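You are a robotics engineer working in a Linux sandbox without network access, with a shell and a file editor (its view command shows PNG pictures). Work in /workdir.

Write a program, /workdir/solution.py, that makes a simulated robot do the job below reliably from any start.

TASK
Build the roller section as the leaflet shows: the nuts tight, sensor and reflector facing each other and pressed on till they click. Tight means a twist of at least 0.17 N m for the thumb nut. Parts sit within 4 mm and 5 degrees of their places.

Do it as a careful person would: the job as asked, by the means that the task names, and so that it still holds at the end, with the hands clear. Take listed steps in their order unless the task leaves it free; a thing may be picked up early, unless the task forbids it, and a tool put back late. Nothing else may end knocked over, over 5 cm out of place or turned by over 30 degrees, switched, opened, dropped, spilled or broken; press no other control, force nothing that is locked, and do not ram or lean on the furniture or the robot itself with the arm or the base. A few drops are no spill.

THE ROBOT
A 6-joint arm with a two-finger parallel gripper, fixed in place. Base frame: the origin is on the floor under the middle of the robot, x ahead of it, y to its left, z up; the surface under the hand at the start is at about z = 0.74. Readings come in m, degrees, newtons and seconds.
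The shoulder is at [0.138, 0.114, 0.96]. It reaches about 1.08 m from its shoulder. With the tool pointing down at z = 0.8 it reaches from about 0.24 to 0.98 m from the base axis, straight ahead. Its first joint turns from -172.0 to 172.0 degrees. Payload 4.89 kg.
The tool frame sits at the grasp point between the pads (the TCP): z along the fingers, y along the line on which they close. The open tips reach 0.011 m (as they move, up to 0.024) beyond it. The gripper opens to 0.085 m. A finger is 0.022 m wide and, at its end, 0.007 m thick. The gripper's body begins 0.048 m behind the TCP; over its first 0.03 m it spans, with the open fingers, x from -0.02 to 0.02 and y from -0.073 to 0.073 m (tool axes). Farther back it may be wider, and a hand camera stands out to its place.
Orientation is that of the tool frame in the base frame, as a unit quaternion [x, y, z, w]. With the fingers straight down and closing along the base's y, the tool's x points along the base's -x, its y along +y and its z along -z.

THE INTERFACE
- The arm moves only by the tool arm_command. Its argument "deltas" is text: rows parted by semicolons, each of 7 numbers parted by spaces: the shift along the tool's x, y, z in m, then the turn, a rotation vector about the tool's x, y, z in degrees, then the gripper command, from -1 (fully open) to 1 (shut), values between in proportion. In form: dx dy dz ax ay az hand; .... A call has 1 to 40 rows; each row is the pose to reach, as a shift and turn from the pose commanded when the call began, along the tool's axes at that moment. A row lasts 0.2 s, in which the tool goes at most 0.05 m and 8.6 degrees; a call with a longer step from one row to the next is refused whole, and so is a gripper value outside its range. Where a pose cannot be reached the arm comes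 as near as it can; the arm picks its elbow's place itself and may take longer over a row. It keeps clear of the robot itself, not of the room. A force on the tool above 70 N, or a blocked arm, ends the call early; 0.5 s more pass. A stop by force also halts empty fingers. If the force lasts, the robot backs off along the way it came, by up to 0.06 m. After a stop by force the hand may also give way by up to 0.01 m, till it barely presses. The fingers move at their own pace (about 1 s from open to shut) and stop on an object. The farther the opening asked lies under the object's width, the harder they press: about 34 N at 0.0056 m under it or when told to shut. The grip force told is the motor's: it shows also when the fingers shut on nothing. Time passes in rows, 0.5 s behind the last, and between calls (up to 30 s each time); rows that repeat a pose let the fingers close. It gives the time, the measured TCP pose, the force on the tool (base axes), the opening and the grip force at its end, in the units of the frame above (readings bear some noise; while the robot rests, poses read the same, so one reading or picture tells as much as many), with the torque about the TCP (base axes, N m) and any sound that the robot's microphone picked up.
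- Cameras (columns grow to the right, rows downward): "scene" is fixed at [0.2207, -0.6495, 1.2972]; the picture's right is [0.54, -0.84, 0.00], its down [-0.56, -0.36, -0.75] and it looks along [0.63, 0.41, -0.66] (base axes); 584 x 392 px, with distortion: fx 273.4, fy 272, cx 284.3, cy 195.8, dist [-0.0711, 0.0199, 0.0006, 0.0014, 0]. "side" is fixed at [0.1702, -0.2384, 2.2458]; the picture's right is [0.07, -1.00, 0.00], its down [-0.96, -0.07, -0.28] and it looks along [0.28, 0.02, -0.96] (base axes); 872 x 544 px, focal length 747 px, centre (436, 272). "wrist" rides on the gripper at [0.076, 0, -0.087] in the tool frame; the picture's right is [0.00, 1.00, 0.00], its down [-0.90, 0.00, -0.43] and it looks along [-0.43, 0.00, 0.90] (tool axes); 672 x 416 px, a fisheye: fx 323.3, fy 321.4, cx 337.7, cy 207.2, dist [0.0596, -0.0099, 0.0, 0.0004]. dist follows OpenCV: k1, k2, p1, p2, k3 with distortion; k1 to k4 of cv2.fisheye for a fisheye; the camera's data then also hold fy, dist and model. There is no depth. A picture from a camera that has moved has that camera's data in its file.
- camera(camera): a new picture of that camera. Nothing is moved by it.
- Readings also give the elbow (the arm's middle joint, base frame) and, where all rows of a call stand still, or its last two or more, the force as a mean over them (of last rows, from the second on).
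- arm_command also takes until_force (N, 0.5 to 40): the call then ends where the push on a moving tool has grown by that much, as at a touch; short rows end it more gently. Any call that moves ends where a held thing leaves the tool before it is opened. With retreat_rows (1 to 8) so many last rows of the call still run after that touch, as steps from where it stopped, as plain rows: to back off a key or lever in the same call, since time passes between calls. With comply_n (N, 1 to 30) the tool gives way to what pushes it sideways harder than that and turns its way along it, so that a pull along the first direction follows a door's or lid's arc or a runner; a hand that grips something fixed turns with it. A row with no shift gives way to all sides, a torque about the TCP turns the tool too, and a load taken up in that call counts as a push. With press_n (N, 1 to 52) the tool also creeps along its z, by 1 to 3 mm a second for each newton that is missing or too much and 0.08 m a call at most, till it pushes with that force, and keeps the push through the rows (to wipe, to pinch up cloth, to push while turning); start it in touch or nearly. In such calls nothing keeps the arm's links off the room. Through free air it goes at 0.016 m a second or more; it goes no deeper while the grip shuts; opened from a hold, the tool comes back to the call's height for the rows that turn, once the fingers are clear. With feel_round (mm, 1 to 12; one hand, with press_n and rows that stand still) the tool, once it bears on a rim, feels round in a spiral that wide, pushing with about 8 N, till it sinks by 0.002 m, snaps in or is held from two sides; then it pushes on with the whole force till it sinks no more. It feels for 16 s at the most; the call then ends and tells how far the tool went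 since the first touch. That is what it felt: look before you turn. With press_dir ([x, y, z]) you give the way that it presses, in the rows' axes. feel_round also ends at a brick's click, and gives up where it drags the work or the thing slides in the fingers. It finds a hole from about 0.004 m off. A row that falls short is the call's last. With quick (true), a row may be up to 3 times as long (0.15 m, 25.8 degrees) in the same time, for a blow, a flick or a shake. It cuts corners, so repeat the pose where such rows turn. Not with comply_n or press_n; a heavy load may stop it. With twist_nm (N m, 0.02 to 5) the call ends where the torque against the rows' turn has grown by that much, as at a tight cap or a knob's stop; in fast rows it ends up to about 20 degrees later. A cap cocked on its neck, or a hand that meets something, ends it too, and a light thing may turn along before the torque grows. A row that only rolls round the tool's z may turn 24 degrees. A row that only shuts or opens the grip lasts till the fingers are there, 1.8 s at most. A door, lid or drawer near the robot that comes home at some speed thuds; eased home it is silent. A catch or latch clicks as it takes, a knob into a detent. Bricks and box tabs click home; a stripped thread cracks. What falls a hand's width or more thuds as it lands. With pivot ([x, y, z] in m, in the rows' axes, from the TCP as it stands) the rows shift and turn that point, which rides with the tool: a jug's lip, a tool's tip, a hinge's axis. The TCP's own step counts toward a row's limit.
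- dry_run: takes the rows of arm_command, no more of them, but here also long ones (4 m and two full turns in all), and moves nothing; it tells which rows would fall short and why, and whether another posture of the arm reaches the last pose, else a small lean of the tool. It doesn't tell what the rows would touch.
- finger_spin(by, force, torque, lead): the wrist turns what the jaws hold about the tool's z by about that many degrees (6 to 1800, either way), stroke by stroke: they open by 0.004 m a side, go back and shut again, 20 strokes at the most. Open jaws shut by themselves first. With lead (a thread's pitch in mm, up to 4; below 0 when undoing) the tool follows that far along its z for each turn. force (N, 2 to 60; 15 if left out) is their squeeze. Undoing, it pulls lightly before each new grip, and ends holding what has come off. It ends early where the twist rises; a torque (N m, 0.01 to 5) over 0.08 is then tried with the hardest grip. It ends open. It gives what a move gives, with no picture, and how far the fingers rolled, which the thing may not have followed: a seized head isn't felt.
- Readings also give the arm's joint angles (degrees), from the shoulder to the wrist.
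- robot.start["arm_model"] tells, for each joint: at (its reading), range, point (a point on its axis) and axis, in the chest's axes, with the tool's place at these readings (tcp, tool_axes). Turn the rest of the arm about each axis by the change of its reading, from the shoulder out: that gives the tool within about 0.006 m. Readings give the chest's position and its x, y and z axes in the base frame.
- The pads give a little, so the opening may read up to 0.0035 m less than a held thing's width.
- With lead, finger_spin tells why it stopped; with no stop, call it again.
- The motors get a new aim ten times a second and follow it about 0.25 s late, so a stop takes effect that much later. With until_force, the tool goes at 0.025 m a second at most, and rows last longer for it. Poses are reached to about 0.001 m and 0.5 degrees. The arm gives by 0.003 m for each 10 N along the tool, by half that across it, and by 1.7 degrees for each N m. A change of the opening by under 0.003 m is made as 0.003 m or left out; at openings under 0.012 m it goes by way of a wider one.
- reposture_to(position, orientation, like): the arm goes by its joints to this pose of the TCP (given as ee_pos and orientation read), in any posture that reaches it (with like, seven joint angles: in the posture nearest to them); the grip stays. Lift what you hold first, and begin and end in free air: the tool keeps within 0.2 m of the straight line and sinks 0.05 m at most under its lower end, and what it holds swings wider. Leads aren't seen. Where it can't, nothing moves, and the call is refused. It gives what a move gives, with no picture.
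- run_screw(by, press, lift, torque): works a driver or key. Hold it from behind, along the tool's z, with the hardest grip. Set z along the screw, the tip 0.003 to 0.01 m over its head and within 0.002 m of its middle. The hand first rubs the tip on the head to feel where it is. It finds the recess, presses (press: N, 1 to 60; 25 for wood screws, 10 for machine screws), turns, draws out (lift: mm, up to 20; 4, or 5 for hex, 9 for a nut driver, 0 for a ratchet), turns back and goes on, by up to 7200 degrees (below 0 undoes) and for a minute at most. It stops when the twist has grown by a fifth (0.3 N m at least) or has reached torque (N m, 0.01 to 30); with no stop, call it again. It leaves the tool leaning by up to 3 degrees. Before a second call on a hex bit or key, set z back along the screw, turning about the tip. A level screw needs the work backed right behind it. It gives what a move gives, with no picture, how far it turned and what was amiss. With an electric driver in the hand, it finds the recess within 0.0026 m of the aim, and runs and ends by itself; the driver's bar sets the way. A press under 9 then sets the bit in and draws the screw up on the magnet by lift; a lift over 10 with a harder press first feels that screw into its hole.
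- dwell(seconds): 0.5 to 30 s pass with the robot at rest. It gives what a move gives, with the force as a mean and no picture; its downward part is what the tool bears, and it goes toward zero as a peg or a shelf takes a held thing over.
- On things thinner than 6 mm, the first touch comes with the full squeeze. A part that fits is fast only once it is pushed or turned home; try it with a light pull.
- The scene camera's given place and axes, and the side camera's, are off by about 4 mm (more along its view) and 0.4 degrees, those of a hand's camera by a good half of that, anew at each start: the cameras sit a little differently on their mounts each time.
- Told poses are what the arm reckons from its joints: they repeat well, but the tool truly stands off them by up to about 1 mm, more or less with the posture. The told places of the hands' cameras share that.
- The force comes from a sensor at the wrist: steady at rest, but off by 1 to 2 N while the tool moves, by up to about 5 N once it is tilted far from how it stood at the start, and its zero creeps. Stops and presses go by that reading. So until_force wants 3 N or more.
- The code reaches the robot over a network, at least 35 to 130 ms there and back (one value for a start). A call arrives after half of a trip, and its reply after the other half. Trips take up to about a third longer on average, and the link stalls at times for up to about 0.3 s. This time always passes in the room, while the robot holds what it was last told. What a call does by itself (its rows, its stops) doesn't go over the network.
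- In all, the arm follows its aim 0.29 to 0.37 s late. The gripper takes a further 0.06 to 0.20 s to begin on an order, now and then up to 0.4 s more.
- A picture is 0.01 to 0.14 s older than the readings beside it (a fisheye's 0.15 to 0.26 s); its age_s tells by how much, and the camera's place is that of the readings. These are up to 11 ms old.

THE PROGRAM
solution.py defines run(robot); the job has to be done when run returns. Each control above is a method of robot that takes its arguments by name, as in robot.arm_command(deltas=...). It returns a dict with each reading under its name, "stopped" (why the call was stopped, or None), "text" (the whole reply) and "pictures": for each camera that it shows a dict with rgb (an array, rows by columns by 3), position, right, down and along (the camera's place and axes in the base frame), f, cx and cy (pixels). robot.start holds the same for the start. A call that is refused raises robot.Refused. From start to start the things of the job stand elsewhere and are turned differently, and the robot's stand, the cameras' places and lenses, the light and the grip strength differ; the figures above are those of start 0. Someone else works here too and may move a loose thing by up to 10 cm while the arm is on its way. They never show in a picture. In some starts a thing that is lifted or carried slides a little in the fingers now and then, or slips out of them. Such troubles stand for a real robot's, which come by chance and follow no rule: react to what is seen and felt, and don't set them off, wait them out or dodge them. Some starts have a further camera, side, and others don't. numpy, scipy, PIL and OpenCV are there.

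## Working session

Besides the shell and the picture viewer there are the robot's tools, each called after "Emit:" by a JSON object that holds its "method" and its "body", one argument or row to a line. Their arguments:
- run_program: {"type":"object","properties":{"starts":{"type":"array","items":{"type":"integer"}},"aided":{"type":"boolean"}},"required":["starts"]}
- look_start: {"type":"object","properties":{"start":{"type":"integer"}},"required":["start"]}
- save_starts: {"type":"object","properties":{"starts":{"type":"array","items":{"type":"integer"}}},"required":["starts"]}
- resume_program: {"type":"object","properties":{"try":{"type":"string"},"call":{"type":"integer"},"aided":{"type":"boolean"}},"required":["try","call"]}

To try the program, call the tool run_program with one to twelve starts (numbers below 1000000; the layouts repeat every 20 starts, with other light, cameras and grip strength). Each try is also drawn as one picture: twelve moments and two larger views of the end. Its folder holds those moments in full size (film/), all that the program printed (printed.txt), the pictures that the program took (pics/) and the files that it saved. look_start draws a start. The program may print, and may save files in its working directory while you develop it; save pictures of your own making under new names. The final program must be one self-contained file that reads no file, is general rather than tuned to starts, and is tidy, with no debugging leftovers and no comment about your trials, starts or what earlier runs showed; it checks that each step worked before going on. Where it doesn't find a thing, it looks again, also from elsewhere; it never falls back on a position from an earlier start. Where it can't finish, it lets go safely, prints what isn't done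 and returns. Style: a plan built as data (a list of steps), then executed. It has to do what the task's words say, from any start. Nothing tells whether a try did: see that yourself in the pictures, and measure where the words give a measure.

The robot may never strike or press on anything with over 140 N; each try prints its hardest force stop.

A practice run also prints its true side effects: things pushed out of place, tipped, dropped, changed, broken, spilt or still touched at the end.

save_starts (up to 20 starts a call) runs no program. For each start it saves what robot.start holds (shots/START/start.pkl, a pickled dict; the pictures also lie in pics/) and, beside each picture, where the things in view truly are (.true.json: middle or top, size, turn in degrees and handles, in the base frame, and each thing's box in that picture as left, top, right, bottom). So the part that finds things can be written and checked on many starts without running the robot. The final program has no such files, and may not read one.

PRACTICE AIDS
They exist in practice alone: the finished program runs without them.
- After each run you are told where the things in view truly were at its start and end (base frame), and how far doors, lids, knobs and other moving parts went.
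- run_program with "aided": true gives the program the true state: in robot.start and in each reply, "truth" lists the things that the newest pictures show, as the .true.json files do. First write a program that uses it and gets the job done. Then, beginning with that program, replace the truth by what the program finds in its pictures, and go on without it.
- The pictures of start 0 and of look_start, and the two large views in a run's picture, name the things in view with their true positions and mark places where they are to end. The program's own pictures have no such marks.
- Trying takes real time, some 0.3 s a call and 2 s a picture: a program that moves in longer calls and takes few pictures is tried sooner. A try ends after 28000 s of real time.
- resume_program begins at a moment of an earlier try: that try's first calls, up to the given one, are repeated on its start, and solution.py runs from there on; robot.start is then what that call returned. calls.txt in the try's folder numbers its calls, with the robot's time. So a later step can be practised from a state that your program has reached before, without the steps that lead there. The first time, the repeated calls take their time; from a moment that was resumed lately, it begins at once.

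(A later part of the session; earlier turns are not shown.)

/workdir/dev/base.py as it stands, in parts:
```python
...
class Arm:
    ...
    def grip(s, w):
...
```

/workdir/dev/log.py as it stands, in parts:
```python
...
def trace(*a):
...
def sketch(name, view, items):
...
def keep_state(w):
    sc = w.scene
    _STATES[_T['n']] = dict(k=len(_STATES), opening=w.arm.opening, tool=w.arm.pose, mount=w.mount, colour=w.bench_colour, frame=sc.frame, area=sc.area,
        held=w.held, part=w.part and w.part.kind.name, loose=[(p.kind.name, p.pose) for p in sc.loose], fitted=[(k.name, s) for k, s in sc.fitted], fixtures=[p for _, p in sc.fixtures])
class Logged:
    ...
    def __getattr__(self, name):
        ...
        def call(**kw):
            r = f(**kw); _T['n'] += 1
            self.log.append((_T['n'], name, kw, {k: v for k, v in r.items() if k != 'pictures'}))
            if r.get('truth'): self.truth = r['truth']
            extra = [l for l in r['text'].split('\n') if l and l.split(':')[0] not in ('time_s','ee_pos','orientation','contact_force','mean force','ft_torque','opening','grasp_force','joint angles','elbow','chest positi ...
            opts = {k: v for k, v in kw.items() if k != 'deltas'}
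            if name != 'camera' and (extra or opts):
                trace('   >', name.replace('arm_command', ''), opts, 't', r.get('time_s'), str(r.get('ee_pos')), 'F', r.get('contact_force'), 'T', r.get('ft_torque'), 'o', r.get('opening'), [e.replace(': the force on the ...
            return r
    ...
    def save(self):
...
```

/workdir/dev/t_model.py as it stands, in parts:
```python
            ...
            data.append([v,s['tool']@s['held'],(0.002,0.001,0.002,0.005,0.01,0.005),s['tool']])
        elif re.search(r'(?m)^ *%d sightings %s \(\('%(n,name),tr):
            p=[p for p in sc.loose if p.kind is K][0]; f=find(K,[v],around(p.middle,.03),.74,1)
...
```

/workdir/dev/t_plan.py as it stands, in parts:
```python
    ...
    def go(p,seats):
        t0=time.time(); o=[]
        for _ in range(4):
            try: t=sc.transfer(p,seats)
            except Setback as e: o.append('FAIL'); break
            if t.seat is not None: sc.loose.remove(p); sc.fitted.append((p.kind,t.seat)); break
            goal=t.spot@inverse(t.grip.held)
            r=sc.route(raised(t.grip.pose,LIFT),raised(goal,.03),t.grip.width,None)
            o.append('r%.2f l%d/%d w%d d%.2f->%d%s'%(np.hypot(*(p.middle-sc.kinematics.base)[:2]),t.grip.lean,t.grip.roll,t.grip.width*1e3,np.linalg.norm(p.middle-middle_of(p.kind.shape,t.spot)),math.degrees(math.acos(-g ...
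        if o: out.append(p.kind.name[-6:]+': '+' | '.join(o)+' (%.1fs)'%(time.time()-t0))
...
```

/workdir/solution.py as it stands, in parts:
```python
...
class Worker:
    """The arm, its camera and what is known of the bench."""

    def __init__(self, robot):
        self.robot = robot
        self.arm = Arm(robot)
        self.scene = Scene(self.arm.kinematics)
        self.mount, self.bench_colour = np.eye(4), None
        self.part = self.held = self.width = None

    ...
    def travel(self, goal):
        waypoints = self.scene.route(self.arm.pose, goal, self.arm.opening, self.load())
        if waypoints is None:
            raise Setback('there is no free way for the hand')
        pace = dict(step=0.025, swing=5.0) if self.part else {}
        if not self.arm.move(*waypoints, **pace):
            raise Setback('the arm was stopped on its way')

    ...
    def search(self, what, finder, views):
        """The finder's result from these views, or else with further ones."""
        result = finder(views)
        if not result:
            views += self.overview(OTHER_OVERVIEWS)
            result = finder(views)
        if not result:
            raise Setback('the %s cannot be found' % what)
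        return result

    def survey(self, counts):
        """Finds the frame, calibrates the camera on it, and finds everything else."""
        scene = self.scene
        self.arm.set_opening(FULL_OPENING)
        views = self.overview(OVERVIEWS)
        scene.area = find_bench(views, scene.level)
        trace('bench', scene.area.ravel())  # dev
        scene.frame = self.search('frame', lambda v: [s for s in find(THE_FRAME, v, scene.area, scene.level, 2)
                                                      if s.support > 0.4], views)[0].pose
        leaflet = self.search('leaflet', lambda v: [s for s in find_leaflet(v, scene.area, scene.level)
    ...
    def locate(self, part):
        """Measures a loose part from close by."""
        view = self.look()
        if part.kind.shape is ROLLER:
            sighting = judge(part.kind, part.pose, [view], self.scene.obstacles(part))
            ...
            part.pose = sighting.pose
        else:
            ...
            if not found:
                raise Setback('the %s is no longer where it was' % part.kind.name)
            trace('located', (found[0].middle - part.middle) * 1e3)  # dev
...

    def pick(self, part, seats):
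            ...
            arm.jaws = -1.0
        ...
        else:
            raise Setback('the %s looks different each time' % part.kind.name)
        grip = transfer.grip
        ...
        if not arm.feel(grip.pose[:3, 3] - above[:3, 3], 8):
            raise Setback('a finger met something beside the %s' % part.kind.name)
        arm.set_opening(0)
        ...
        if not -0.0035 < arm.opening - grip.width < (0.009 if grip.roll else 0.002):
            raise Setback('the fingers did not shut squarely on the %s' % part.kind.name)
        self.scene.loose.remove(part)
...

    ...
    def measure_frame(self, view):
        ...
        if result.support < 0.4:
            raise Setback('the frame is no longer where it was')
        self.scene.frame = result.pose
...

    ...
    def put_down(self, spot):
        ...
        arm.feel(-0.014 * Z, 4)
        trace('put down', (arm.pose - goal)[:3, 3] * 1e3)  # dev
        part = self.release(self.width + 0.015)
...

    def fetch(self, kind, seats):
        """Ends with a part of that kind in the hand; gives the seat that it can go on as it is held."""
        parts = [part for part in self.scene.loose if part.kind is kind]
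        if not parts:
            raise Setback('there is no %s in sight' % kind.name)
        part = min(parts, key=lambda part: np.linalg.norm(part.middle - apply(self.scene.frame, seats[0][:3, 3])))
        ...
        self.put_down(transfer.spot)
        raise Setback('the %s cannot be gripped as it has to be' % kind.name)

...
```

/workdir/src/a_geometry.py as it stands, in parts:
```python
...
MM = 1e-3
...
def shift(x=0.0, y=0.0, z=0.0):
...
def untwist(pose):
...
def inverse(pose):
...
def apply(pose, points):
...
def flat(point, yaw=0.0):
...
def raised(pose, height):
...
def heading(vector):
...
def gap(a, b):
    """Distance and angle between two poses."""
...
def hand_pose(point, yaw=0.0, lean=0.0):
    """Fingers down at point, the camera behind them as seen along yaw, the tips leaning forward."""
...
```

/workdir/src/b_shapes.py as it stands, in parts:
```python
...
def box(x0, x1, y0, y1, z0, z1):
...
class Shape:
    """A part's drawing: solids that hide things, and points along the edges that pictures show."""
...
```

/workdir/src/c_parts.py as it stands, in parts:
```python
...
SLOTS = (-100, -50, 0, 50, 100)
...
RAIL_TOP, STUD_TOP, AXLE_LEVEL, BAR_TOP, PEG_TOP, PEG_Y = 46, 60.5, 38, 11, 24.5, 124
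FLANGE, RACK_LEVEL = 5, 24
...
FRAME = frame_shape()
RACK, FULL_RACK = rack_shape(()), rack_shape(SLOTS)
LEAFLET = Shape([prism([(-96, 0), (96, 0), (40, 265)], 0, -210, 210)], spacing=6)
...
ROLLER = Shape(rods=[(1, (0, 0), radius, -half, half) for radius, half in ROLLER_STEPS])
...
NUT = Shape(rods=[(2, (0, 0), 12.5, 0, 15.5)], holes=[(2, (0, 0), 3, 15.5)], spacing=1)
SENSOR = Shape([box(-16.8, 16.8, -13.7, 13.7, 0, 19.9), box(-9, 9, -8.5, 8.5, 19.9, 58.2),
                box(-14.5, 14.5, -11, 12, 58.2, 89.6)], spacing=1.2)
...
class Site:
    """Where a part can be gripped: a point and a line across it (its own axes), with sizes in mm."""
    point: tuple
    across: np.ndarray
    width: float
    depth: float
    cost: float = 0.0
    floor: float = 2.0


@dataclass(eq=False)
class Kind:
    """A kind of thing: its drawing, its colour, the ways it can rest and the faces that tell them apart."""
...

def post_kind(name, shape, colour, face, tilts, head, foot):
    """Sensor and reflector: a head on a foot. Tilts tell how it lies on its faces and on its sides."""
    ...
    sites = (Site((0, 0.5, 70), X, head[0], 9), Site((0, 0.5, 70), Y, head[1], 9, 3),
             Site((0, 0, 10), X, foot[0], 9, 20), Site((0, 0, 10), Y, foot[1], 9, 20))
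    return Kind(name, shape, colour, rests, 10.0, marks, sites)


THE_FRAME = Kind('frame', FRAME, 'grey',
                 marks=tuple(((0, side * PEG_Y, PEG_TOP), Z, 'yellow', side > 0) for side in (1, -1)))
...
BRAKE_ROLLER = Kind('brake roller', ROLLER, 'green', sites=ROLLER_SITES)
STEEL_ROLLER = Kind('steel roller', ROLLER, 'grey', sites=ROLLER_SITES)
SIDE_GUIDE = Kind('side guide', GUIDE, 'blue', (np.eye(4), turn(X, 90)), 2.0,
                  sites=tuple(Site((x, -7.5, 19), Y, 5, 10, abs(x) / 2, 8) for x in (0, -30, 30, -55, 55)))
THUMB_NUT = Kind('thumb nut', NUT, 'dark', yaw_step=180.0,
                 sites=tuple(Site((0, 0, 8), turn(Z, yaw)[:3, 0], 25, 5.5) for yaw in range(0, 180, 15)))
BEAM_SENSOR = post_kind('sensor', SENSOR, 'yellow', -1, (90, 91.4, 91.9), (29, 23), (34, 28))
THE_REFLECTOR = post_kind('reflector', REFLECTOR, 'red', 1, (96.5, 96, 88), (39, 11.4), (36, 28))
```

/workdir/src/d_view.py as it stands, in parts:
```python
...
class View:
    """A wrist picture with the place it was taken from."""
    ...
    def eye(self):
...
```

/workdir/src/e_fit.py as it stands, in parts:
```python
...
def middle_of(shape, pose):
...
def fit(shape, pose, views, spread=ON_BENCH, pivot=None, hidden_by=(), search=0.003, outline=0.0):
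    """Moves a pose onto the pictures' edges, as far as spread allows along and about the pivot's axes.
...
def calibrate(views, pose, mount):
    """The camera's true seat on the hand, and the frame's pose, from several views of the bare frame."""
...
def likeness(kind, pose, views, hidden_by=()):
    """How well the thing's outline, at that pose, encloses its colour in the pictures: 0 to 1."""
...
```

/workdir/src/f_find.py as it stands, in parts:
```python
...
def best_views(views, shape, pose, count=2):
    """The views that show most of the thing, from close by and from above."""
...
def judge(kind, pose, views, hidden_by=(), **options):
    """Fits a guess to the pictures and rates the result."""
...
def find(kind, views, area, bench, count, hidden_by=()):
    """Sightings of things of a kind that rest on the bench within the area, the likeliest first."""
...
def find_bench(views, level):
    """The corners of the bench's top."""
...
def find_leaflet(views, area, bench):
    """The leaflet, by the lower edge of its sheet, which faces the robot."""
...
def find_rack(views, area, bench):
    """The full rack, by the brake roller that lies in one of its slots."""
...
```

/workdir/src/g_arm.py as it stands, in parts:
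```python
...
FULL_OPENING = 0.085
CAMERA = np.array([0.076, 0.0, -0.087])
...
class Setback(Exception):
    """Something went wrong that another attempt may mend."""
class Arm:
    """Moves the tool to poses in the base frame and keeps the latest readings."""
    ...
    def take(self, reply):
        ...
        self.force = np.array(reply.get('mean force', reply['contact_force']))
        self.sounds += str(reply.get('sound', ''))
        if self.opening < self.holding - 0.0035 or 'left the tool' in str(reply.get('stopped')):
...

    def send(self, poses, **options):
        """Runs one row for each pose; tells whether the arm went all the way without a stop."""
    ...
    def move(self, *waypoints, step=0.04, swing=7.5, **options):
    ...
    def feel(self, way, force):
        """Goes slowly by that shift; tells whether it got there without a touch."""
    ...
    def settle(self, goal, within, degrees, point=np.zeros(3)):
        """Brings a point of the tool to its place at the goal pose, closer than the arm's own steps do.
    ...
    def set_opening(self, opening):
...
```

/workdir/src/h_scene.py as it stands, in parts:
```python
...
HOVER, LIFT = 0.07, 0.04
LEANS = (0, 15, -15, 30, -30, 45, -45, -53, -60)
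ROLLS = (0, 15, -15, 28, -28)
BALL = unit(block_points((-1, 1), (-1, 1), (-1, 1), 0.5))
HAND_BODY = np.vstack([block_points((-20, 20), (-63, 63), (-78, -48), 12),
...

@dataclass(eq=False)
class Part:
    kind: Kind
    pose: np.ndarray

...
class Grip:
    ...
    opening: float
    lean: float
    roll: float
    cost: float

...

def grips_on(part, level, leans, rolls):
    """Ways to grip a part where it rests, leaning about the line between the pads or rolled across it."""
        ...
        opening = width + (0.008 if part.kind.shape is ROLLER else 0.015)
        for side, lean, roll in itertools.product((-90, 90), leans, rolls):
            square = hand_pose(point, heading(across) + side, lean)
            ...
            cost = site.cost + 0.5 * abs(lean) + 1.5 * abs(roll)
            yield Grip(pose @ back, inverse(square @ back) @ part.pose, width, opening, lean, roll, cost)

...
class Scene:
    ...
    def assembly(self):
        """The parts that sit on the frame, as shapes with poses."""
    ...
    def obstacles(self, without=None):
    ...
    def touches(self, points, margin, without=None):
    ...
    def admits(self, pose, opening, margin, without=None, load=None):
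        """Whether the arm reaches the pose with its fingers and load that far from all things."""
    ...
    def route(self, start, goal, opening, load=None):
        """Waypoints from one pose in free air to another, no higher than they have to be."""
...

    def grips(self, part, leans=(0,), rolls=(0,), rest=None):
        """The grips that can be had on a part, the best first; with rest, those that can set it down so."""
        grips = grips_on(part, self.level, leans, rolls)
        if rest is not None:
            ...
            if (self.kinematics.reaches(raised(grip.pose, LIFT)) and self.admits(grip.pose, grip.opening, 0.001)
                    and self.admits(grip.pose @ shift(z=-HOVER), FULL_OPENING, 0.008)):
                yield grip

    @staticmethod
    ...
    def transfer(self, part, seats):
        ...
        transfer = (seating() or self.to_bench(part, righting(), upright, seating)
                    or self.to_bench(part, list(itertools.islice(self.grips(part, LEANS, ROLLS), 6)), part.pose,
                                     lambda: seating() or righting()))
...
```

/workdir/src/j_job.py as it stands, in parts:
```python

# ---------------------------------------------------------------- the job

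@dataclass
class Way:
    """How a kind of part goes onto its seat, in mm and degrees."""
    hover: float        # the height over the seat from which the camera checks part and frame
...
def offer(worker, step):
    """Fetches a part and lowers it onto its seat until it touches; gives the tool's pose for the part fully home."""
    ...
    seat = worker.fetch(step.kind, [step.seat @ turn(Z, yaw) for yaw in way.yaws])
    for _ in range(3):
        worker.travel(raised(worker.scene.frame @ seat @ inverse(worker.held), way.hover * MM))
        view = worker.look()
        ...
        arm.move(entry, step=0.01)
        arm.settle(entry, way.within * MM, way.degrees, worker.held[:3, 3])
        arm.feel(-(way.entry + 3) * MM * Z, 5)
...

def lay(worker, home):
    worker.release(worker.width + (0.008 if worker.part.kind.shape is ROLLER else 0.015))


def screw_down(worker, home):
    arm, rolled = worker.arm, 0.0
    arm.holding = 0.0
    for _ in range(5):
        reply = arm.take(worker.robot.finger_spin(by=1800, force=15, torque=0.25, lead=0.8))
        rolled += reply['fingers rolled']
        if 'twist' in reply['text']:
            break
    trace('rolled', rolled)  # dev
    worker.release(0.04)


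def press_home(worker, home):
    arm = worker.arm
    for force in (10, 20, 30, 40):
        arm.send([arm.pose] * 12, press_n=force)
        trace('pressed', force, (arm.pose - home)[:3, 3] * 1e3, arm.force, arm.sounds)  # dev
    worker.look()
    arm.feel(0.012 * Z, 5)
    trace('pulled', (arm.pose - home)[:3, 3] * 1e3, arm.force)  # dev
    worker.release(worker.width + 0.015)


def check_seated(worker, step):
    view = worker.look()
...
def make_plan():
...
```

View /workdir/v/sensor.png

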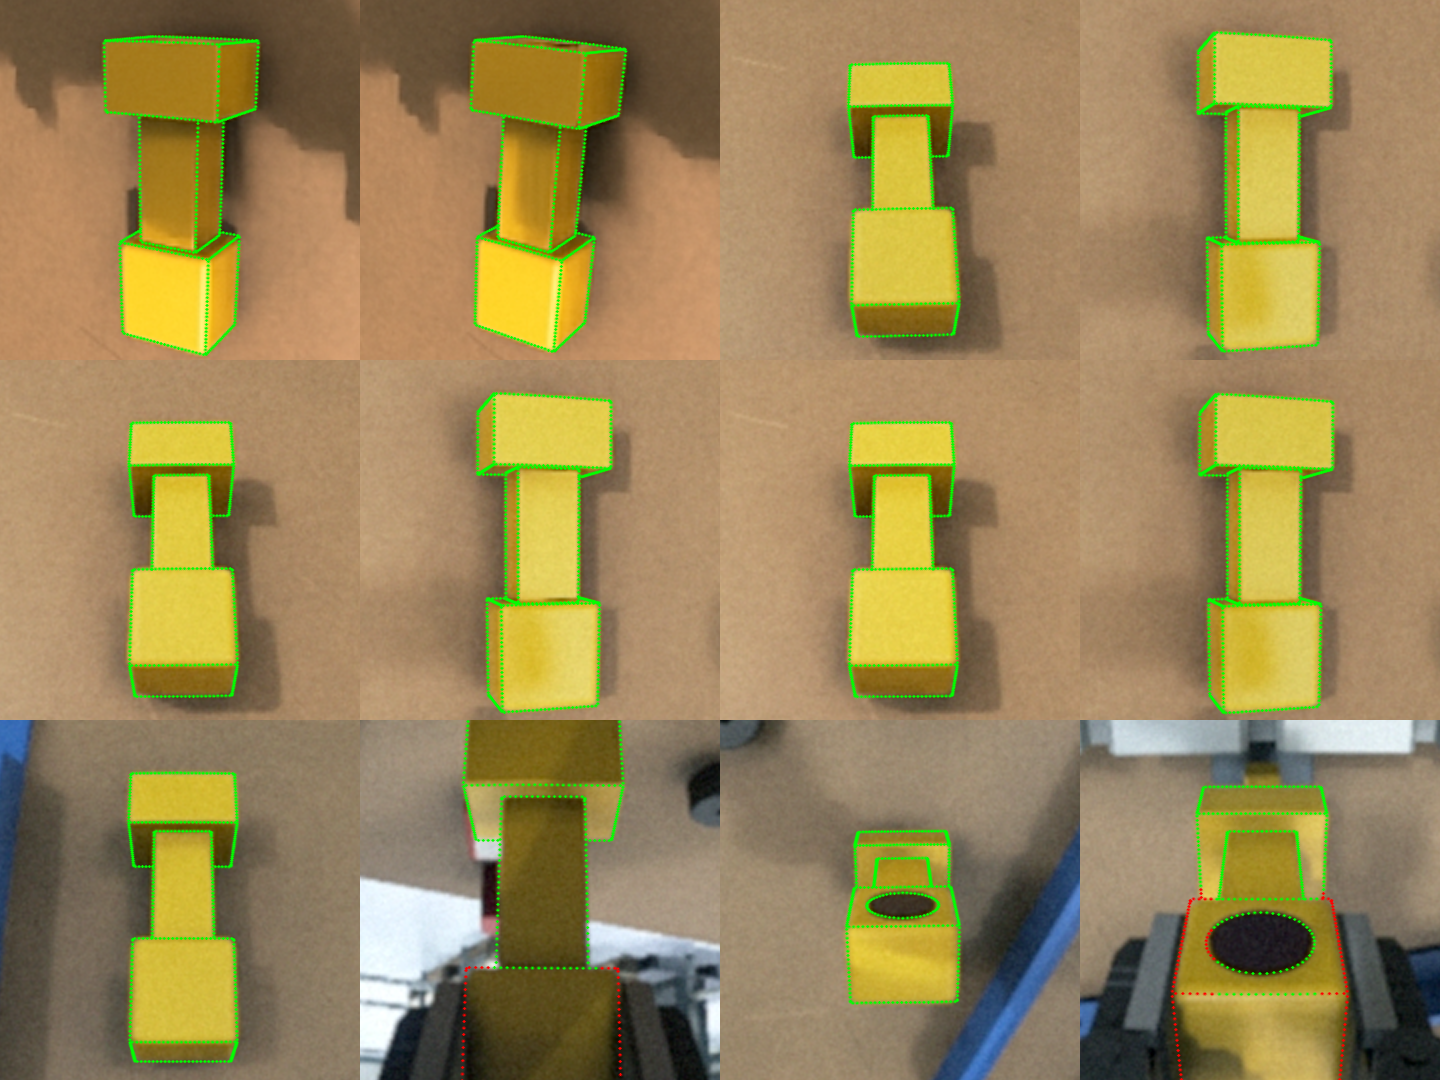

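```bash
cd /workdir; python3 - <<'E'
def sub(f,a,b,n=1):
    s=open(f).read(); assert a in s,(f,a); open(f,'w').write(s.replace(a,b,n))
f='src/c_parts.py'
s=open(f).read(); i=s.index('SENSOR = Shape'); j=s.index('\n\n@dataclass\nclass Site')
s=s[:i]+'''SENSOR = Shape([box(-16.8, 16.8, -13.6, 13.6, 0, 19.7), box(-9, 9, -8.5, 8.5, 19.7, 58.7),
                box(-14.5, 14.5, -11, 11.5, 58.7, 89.6)], holes=[(1, (74, 0), 10, -11)], spacing=1.2)
REFLECTOR = Shape([box(-17.8, 17.8, -13.7, 13.7, 0, 19.3), box(-8.8, 8.8, -5, 5, 19.3, 56.4),
                   box(-19.6, 19.6, -5.2, 5, 56.4, 91.4), box(-17.2, 17.2, 5, 6.2, 58.6, 89.4)], spacing=1.2)
'''+s[j:]
open(f,'w').write(s)
sub(f,'''    """Where a part can be gripped: a point and a line across it (its own axes), with sizes in mm."""''','''    """Where a part can be gripped: a point and a line across it (its own axes), with sizes in mm.

    The finger tips go past the point by depth, but stay over the bench by floor.
    """''')
sub(f,"    floor: float = 2.0\n","    floor: float = 2.0\n    rolls: tuple = (0,)\n")
sub(f,"tilts, head, foot):","tilts, head, foot, neck):")
sub(f,"Site((0, 0, 10), X, foot[0], 9, 20), Site((0, 0, 10), Y, foot[1], 9, 20))","Site((0, 0, 10), X, foot[0], 9, 20), Site((0, 0, 10), Y, foot[1], 9, 20),\n             Site((0, 0, 10), Z, 19.6, -neck, 30))")
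sub(f,"(29, 23), (34, 28))","(29.5, 23), (34, 28), 13.5)")
sub(f,"(39, 11.4), (36, 28))","(39.5, 11.4), (36, 28), 11.5)")
sub(f,"sites=tuple(Site((x, -7.5, 19), Y, 5, 10, abs(x) / 2, 8) for x in (0, -30, 30, -55, 55)))","sites=tuple(Site((x, -7.5, 19), Y, 5, 10, abs(x) / 2, 8, (0, 15, -15, 28, -28))\n                              for x in (0, -30, 30, -55, 55)))")
sub(f,"THUMB_NUT = Kind('thumb nut', NUT, 'dark', yaw_step=180.0,","THUMB_NUT = Kind('thumb nut', NUT, 'dark', yaw_step=180.0,")
f='src/h_scene.py'
sub(f,"ROLLS = (0, 15, -15, 28, -28)\n","")
sub(f,"def grips_on(part, level, leans, rolls):","def grips_on(part, level, leans):")
sub(f,"itertools.product((-90, 90), leans, rolls)","itertools.product((-90, 90), leans, site.rolls if len(leans) > 1 else (0,))")
sub(f,"def grips(self, part, leans=(0,), rolls=(0,), rest=None):","def grips(self, part, leans=(0,), rest=None):")
sub(f,"grips_on(part, self.level, leans, rolls)","grips_on(part, self.level, leans)")
sub(f,"self.grips(part, LEANS, ROLLS)","self.grips(part, LEANS)")
sub(f,"""FULL_OPENING, 0.008)):
                yield grip""","""FULL_OPENING, 0.008)):
                grip.cost += 0 if self.admits(grip.pose, grip.opening, 0.0045, part) else 15
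                yield grip""")
sub(f,"    lean: float\n    roll: float\n","    roll: float\n")
sub(f,"width, opening, lean, roll, cost)","width, opening, roll, cost)")
E
cat > src/i_worker.py <<'E'


# ---------------------------------------------------------------- looking, carrying, picking up

# Where the camera goes to see the whole bench: x, y and the tool's lean.
OVERVIEWS = (((0.62, 0.22, -14), (0.62, -0.08, -14), (0.44, -0.40, -18), (0.60, -0.45, -10), (0.66, -0.42, 10),
              (0.66, -0.08, 8)),
             ((0.74, 0.25, 0), (0.46, 0.15, -20), (0.44, -0.15, -20), (0.45, -0.60, -15), (0.64, -0.55, 10),
              (0.76, -0.25, 0)))
OVERVIEW_HEIGHT = 0.45
# How far a fit may move a thing: along x, y, z (m) and about them (radians).
HELD_STILL = (0.003, 0.001, 0.002, 0.006, 0.01, 0.006)
HELD_SLID = (0.01, 0.001, 0.01, 0.006, 0.2, 0.006)
FRAME_PLAY = (0.005, 0.005, 0.0005, 0.002, 0.002, 0.03)


def eye_pose(eye, yaw, lean):
    return hand_pose(eye, yaw, lean) @ shift(*-CAMERA)


def around(point, radius):
    return point[:2] + np.array([[-radius], [radius]])


class Worker:
    """The arm, its camera and what is known of the bench."""

    def __init__(self, robot, kit):
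        self.robot, self.kit = robot, kit
        self.arm = Arm(robot)
        self.scene = Scene(self.arm.kinematics)
        self.stations = itertools.cycle(OVERVIEWS)
        self.mount, self.bench_colour = np.eye(4), None
        self.part = self.grip = self.rack = None

    def look(self):
        picture = self.robot.camera(camera='wrist')['pictures']['wrist']
        view = View(picture, self.arm.opening, self.mount, self.bench_colour)
        self.bench_colour = view.bench_colour
        keep_state(self)  # dev
        return view

    def travel(self, goal):
        load = apply(self.grip.held, self.part.kind.shape.hull) if self.part else None
        waypoints = self.scene.route(self.arm.pose, goal, self.arm.opening, load)
        if waypoints is None:
            raise Setback('there is no free way for the hand')
        pace = dict(step=0.025, swing=5.0) if self.part else {}
        if not self.arm.move(*waypoints, **pace):
            raise Setback('the arm was stopped on its way')

    def overview(self):
        views = []
        for x, y, lean in next(self.stations):
            self.travel(eye_pose((x, y, self.scene.level + OVERVIEW_HEIGHT), 0.4 * heading((x, y)), lean))
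            views.append(self.look())
        return views

    def look_round(self, point, yaws, height):
        """Views of a point from several sides, as far as the arm gets there."""
        views = []
        for yaw in yaws:
            pose = flat(point, heading(point) + yaw) @ eye_pose((-0.16 * height, 0, height), 0, 0)
            if self.scene.admits(pose, FULL_OPENING, 0.02):
                self.travel(pose)
                views.append(self.look())
        return views

    def search(self, what, finder, views):
        """What the finder makes of these views, or else of new ones from other places, which then replace them."""
        for again in (False, True, True):
            if again:
                views[:] = self.overview()
            found = finder(views)
            if found:
                return found
        raise Setback('the %s cannot be found' % what)

    def frame_in(self, views):
        sightings = find(THE_FRAME, views, self.scene.area, self.scene.level, 2)
        trace('frames', [(s.pose[:2, 3], s.likeness, s.support) for s in sightings])  # dev
        return [sighting.pose for sighting in sightings if sighting.support > 0.3]

    def survey(self):
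        """Finds the frame, calibrates the camera on it, and finds everything else."""
        scene = self.scene
        self.arm.set_opening(FULL_OPENING)
        views = self.overview()
        scene.area = find_bench(views, scene.level)
        scene.frame = self.search('frame', self.frame_in, views)[0]
        leaflet = self.search('leaflet', lambda seen: [s.pose for s in find_leaflet(seen, scene.area, scene.level)
                                                       if s.support > 0.3], views)[0]
        scene.fixtures = [(LEAFLET, leaflet)]
        close = self.look_round(scene.frame[:3, 3], (30, 110, -130, -50), 0.31)
        if len(close) < 2:
            raise Setback('the frame cannot be seen from close by')
        seen = fit(FRAME, scene.frame, close, outline=0.01)
        if seen.support < 0.3:
            raise Setback('the frame is no longer where it was')
        self.mount, scene.frame = calibrate(close + best_views(views, FRAME, seen.pose, 3), seen.pose, self.mount)
        trace('mount', untwist(self.mount) * 1e3, 'frame', scene.frame[:3, 3], heading(scene.frame[:, 0]), seen.support)  # dev
        for view in views:
            view.pose = view.told @ self.mount
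        rack = self.search('rack', lambda seen: [s.pose for s in find_rack(seen, scene.area, scene.level)
                                                 if s.likeness > 0.88], views)[0]
        scene.fixtures.append((RACK, rack))
        self.rack = [rack @ shift(x * MM, 0, RACK_LEVEL * MM) for x in SLOTS]
        brake = max(self.rack, key=lambda seat: likeness(BRAKE_ROLLER, seat, best_views(views, ROLLER, seat)))
        scene.loose = [Part(BRAKE_ROLLER if seat is brake else STEEL_ROLLER, seat) for seat in self.rack]
        self.find_loose(views)

    def missing(self, kind):
        """How many parts of a kind are neither on the frame nor at a known place."""
        known = [part.kind for part in self.scene.loose] + [fitted for fitted, _ in self.scene.fitted]
        return self.kit.count(kind) - known.count(kind)

    def find_loose(self, views):
        """Finds the missing parts that rest on the bench."""
        scene = self.scene
        for kind in dict.fromkeys(self.kit):
            if self.missing(kind):
                sightings = find(kind, views, scene.area, scene.level, 2 * self.missing(kind) + 1, scene.obstacles())
                trace('sightings', kind.name, [(s.pose[:2, 3], round(s.likeness, 2), round(s.support, 2)) for s in sightings if s.likeness > 0.5])  # dev
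                for sighting in sightings:
                    part = Part(kind, sighting.pose)
                    apart = all(np.linalg.norm(part.middle - other.middle) > 0.02 for other in scene.loose)
                    if self.missing(kind) and sighting.likeness > 0.72 and sighting.support > 0.35 and apart:
                        scene.loose.append(part)

    def take_stock(self):
        """Finds the frame and the loose parts anew; rollers are kept until they are missed."""
        scene = self.scene
        views = self.look_round(np.r_[self.arm.pose[:2, 3], scene.level], (-60, 60), 0.28) + self.overview()
        seen = fit(FRAME, scene.frame, best_views(views, FRAME, scene.frame), hidden_by=scene.assembly())
        trace('frame again', seen.support)  # dev
        if seen.support < 0.4:
            scene.frame = self.search('frame', self.frame_in, views)[0]
        scene.loose = [part for part in scene.loose if part.kind.shape is ROLLER]
        self.find_loose(views)
        for kind in (BRAKE_ROLLER, STEEL_ROLLER):
            seats = self.rack + [scene.frame @ shift(x * MM, 0, AXLE_LEVEL * MM) for x in SLOTS]
            for seat in seats:
                if self.missing(kind) and not scene.touches(seat[None, :3, 3], 0.001):
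                    sighting = judge(kind, seat, views, scene.obstacles())
                    trace('slot', seat[:3, 3], sighting.likeness, sighting.support)  # dev
                    if sighting.support > 0.45:
                        scene.loose.append(Part(kind, sighting.pose))

    def locate(self, part):
        """Measures a loose part from close by."""
        view, others = self.look(), self.scene.obstacles(part)
        seen = judge(part.kind, part.pose, [view], others)
        trace('judged', part.kind.name, (middle_of(part.kind.shape, seen.pose) - part.middle) * 1e3, seen.likeness, seen.support, seen.merit)  # dev
        if part.kind.shape is not ROLLER:
            found = find(part.kind, [view], around(part.middle, 0.02), self.scene.level, 1, others)
            trace('found', [(s.pose[:3, 3], s.likeness, s.support, s.merit) for s in found])  # dev
            if found and found[0].merit > seen.merit + 0.05:
                seen = found[0]
        sketch('locate', view, [(part.kind.shape, seen.pose)])  # dev
        if seen.support < 0.38 or seen.likeness < 0.6:
            self.scene.loose.remove(part)
            raise Setback('the %s is no longer where it was' % part.kind.name)
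        part.pose = seen.pose

    def approach(self, part, seats):
        """Brings the open hand over a part; gives the next move on the part's way to one of the seats."""
        self.arm.jaws = -1.0
        for _ in range(4):
            transfer, expected = self.scene.transfer(part, seats), part.pose
            self.travel(transfer.grip.pose @ shift(z=-HOVER))
            self.locate(part)
            distance, angle = gap(expected, part.pose)
            if distance < 0.004 and angle < 4:
                transfer.grip.pose = part.pose @ inverse(expected) @ transfer.grip.pose
                return transfer
        raise Setback('the %s looks different each time' % part.kind.name)

    def pick(self, part, grip):
        arm = self.arm
        trace('grip', part.kind.name, math.degrees(math.acos(min(1, -grip.pose[2, 2]))), grip.roll, grip.width, grip.pose[:3, 3])  # dev
        self.grip = grip
        arm.set_opening(grip.opening)
        above = grip.pose @ shift(z=-0.035)
        arm.move(above)
        arm.settle(above, 0.5 * MM, 0.4)
        if not arm.feel(grip.pose[:3, 3] - arm.pose[:3, 3], 8):
            raise Setback('a finger met something beside the %s' % part.kind.name)
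        arm.set_opening(0)
        trace('shut', arm.opening)  # dev
        self.scene.loose.remove(part)
        if not -0.0035 < arm.opening - grip.width < (0.009 if grip.roll else 0.002):
            raise Setback('the fingers did not shut squarely on the %s' % part.kind.name)
        self.part, arm.holding = part, grip.width
        arm.move(raised(arm.pose, LIFT), step=0.008)

    def tool_for(self, pose):
        """The tool's pose that gives the held part that pose."""
        return pose @ inverse(self.grip.held)

    def measure_held(self, view):
        shape, tool = self.part.kind.shape, self.arm.pose
        result = fit(shape, tool @ self.grip.held, [view], HELD_STILL, tool, search=0)
        slid = fit(shape, tool @ self.grip.held, [view], HELD_SLID, tool, search=0.006)
        trace('held', *[x for r in (result, slid) for x in (untwist(inverse(tool) @ r.pose @ inverse(self.grip.held)) * 1e3, r.support)])  # dev
        if slid.support > result.support + 0.13:
            result = slid
        self.grip.held = inverse(tool) @ result.pose
        sketch('held', view, [(shape, result.pose)])  # dev

    def measure_frame(self, view):
        scene, tool = self.scene, self.arm.pose
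        hidden_by = scene.assembly() + ([(self.part.kind.shape, tool @ self.grip.held)] if self.part else [])
        pivot = shift(*tool[:2, 3], scene.level + RAIL_TOP * MM)
        result = fit(FRAME, scene.frame, [view], FRAME_PLAY, pivot, hidden_by)
        trace('frame', untwist(inverse(pivot) @ result.pose @ inverse(scene.frame) @ pivot) * 1e3, result.support, result.count)  # dev
        if result.support < 0.4:
            raise Setback('the frame is no longer where it was')
        scene.frame = result.pose

    def release(self):
        """Opens the fingers and draws them back."""
        self.part = None
        self.arm.set_opening(self.grip.opening)
        self.arm.move(self.arm.pose @ shift(z=-0.05), step=0.01)

    def put_down(self, spot):
        part = self.part
        self.travel(raised(self.tool_for(spot), 0.03))
        self.measure_held(self.look())
        self.arm.move(raised(self.tool_for(spot), 0.025), step=0.01)
        self.arm.feel(-0.031 * Z, 4)
        trace('put down', (self.arm.pose - self.tool_for(spot))[:3, 3] * 1e3)  # dev
        self.release()
        part.pose = spot
        self.scene.loose.append(part)

    def fetch(self, kind, seats):
        """Ends with a part of that kind in the hand; gives the seat that it can go on as it is held."""
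        parts = [part for part in self.scene.loose if part.kind is kind]
        if not parts:
            raise Setback('there is no %s in sight' % kind.name)
        part = min(parts, key=lambda part: np.linalg.norm(part.middle - apply(self.scene.frame, seats[0][:3, 3])))
        for _ in range(5):
            transfer = self.approach(part, seats)
            self.pick(part, transfer.grip)
            if transfer.seat is not None:
                return transfer.seat
            self.put_down(transfer.spot)
        raise Setback('the %s cannot be gripped as it has to be' % kind.name)

    def free_hand(self):
        """Puts a held part back where it came from, and lifts the open hand clear of everything."""
        arm = self.arm
        if arm.holding:
            arm.move(raised(arm.pose, LIFT), step=0.008)
            self.put_down(self.part.pose)
        elif self.part is None and arm.opening < 0.07:
            self.release()
        self.part = None
        arm.move(raised(arm.pose, 0.06), step=0.02)
        arm.set_opening(FULL_OPENING)
E
python3 - <<'E'
f='/workdir/src/j_job.py'
s=open(f).read()
s=s.replace("worker.scene.frame @ seat @ inverse(worker.held)","worker.tool_for(worker.scene.frame @ seat)").replace("worker.held[:3, 3]","worker.grip.held[:3, 3]")
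i=s.index('def lay('); j=s.index('def check_seated')
s=s[:i]+'''def lay(worker, home):
    worker.release()


def screw_down(worker, home):
    arm, rolled = worker.arm, 0.0
    arm.holding = 0.0
    for _ in range(5):
        reply = arm.take(worker.robot.finger_spin(by=1800, force=15, torque=0.25, lead=0.8))
        rolled += reply['fingers rolled']
        if 'twist' in reply['text']:
            break
    trace('rolled', rolled)  # dev
    worker.release()


def press_home(worker, home):
    arm = worker.arm
    for force in (22, 28, 38):
        arm.send([arm.pose] * 12, press_n=force)
        trace('pressed', force, (arm.pose - home)[:3, 3] * 1e3, arm.force, arm.sounds)  # dev
        if 'snap' in arm.sounds:
            break
    arm.send([arm.pose] * 8, press_n=2)
    worker.release()


'''+s[j:]
s=s.replace("    for _ in range(3):\n        worker.travel","    arm.sounds = ''\n    for _ in range(3):\n        worker.travel")
s+='''

def persist(worker, name, action):
    """Does a thing; after a setback it frees the hand, takes stock and tries again."""
    for attempt in range(ATTEMPTS):
        trace('STEP', name)  # dev
        try:
            if attempt:
                worker.free_hand()
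                if worker.rack:
                    worker.take_stock()
            action()
            return True
        except (Setback, worker.robot.Refused) as setback:
            trace('SETBACK', setback)  # dev
            print('%s: %s' % (name, setback))
    return False


def carry_out(worker, step):
    step.finish(worker, offer(worker, step))
    check_seated(worker, step)


def run(robot):
    plan = make_plan()
    worker = Worker(robot, [step.kind for step in plan])
    if persist(worker, 'survey', worker.survey):
        while plan and persist(worker, plan[0].name, lambda: carry_out(worker, plan[0])):
            plan.pop(0)
    persist(worker, 'clearing the hand', worker.free_hand)
    print('Not done: ' + ', '.join(step.name for step in plan) if plan else 'The roller section is built.')
'''
s=s.replace("# ---------------------------------------------------------------- the job\n","# ---------------------------------------------------------------- the job\n\nATTEMPTS = 5\n\n")
open(f,'w').write(s)
f='/workdir/src/g_arm.py'
s=open(f).read(); s=s.replace("reply.get('sound', '')","reply.get('heard', '')"); open(f,'w').write(s)
f='/workdir/dev/log.py'
s=open(f).read(); s=s.replace("held=w.held,","held=w.grip and w.grip.held,")
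s+='''
_run = run
def run(robot):
    robot = Logged(robot)
    try:
        _run(robot)
    finally:
        robot.save()
'''
open(f,'w').write(s)
import pickle
L=pickle.load(open('/workdir/runs/011_start6/log.pkl','rb')); print({k:v for k,v in L[47][3].items() if k not in('truth','text')})
E
cat > dev/nospin.py <<'E'
def screw_down(worker, home):
    worker.release()
ATTEMPTS = 3
E
cd dev; export OMP_NUM_THREADS=1; sed -i 's/l%d\/%d/l%d\/%d/; s/t.grip.lean/math.degrees(math.acos(min(1,-t.grip.pose[2,2])))/' t_plan.py; python3 t_plan.py 0 1 3 14 18 19
```

```text
{'stopped': None, 'time_s': 132.8, 'ee_pos': [0.5519, -0.3101, 0.8365], 'orientation': [0.776, 0.631, -0.002, 0.0], 'contact_force': [-4.8, 1.1, 19.8], 'mean force': [-4.09, 1.58, 18.41], 'ft_torque': [0.17, 0.16, 0.06], 'opening': 0.03, 'grasp_force': 30.6, 'joint angles': [-45.4, 25.0, 0.0, 107.9, 132.9, 90.2, 56.2], 'elbow': [0.1911, -0.123, 1.345], "joints allow a turn about the tool's z of": [120.0, -230.0], 'chest position': [-0.0004, 0.0001, 0.96], 'chest axes': [[1.0, 0.0, 0.0005], [0.0, 1.0, -0.0002], [-0.0005, 0.0002, 1.0]], 'heard': 'snap'}
0 sensor: r0.99 l29/0 w19 d0.26->30 | r0.72 l29/0 w29 d0.03->60 (0.2s); lector: r0.65 l53/0 w39 d0.04->43 (0.1s)
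1 sensor: r0.92 l14/0 w29 d0.20->14 | r0.72 l59/0 w29 d0.03->30 (0.3s); lector: r0.76 l59/0 w39 d0.05->36 (0.1s)
3 sensor: r1.00 l30/0 w19 d0.28->30 | r0.72 l59/0 w29 d0.03->30 (0.3s); lector: r0.97 l15/0 w19 d0.25->15 | r0.72 l59/0 w39 d0.03->36 (0.2s)
14 sensor: r0.79 l0/0 w29 d0.07->0 | r0.72 l30/0 w29 d0.03->59 (0.3s); lector: r0.94 l14/0 w19 d0.21->15 | r0.72 l59/0 w39 d0.03->36 (0.2s)
18  guide: r0.96 l14/15 w5 d0.42->0 (0.4s); sensor: r0.66 l30/0 w29 d0.03->60 (0.1s); lector: r0.81 l59/0 w39 d0.10->36 (0.1s)
19 mb nut: r0.93 l14/0 w25 d0.22->14 (0.4s); sensor: r0.81 l59/0 w29 d0.10->30 (0.1s); lector: r0.97 l29/0 w39 d0.25->29 | r0.72 l44/0 w39 d0.03->51 (0.5s)
```

```bash
cd /workdir; dev/mk dev/nospin.py
```

```text
(no output)
```

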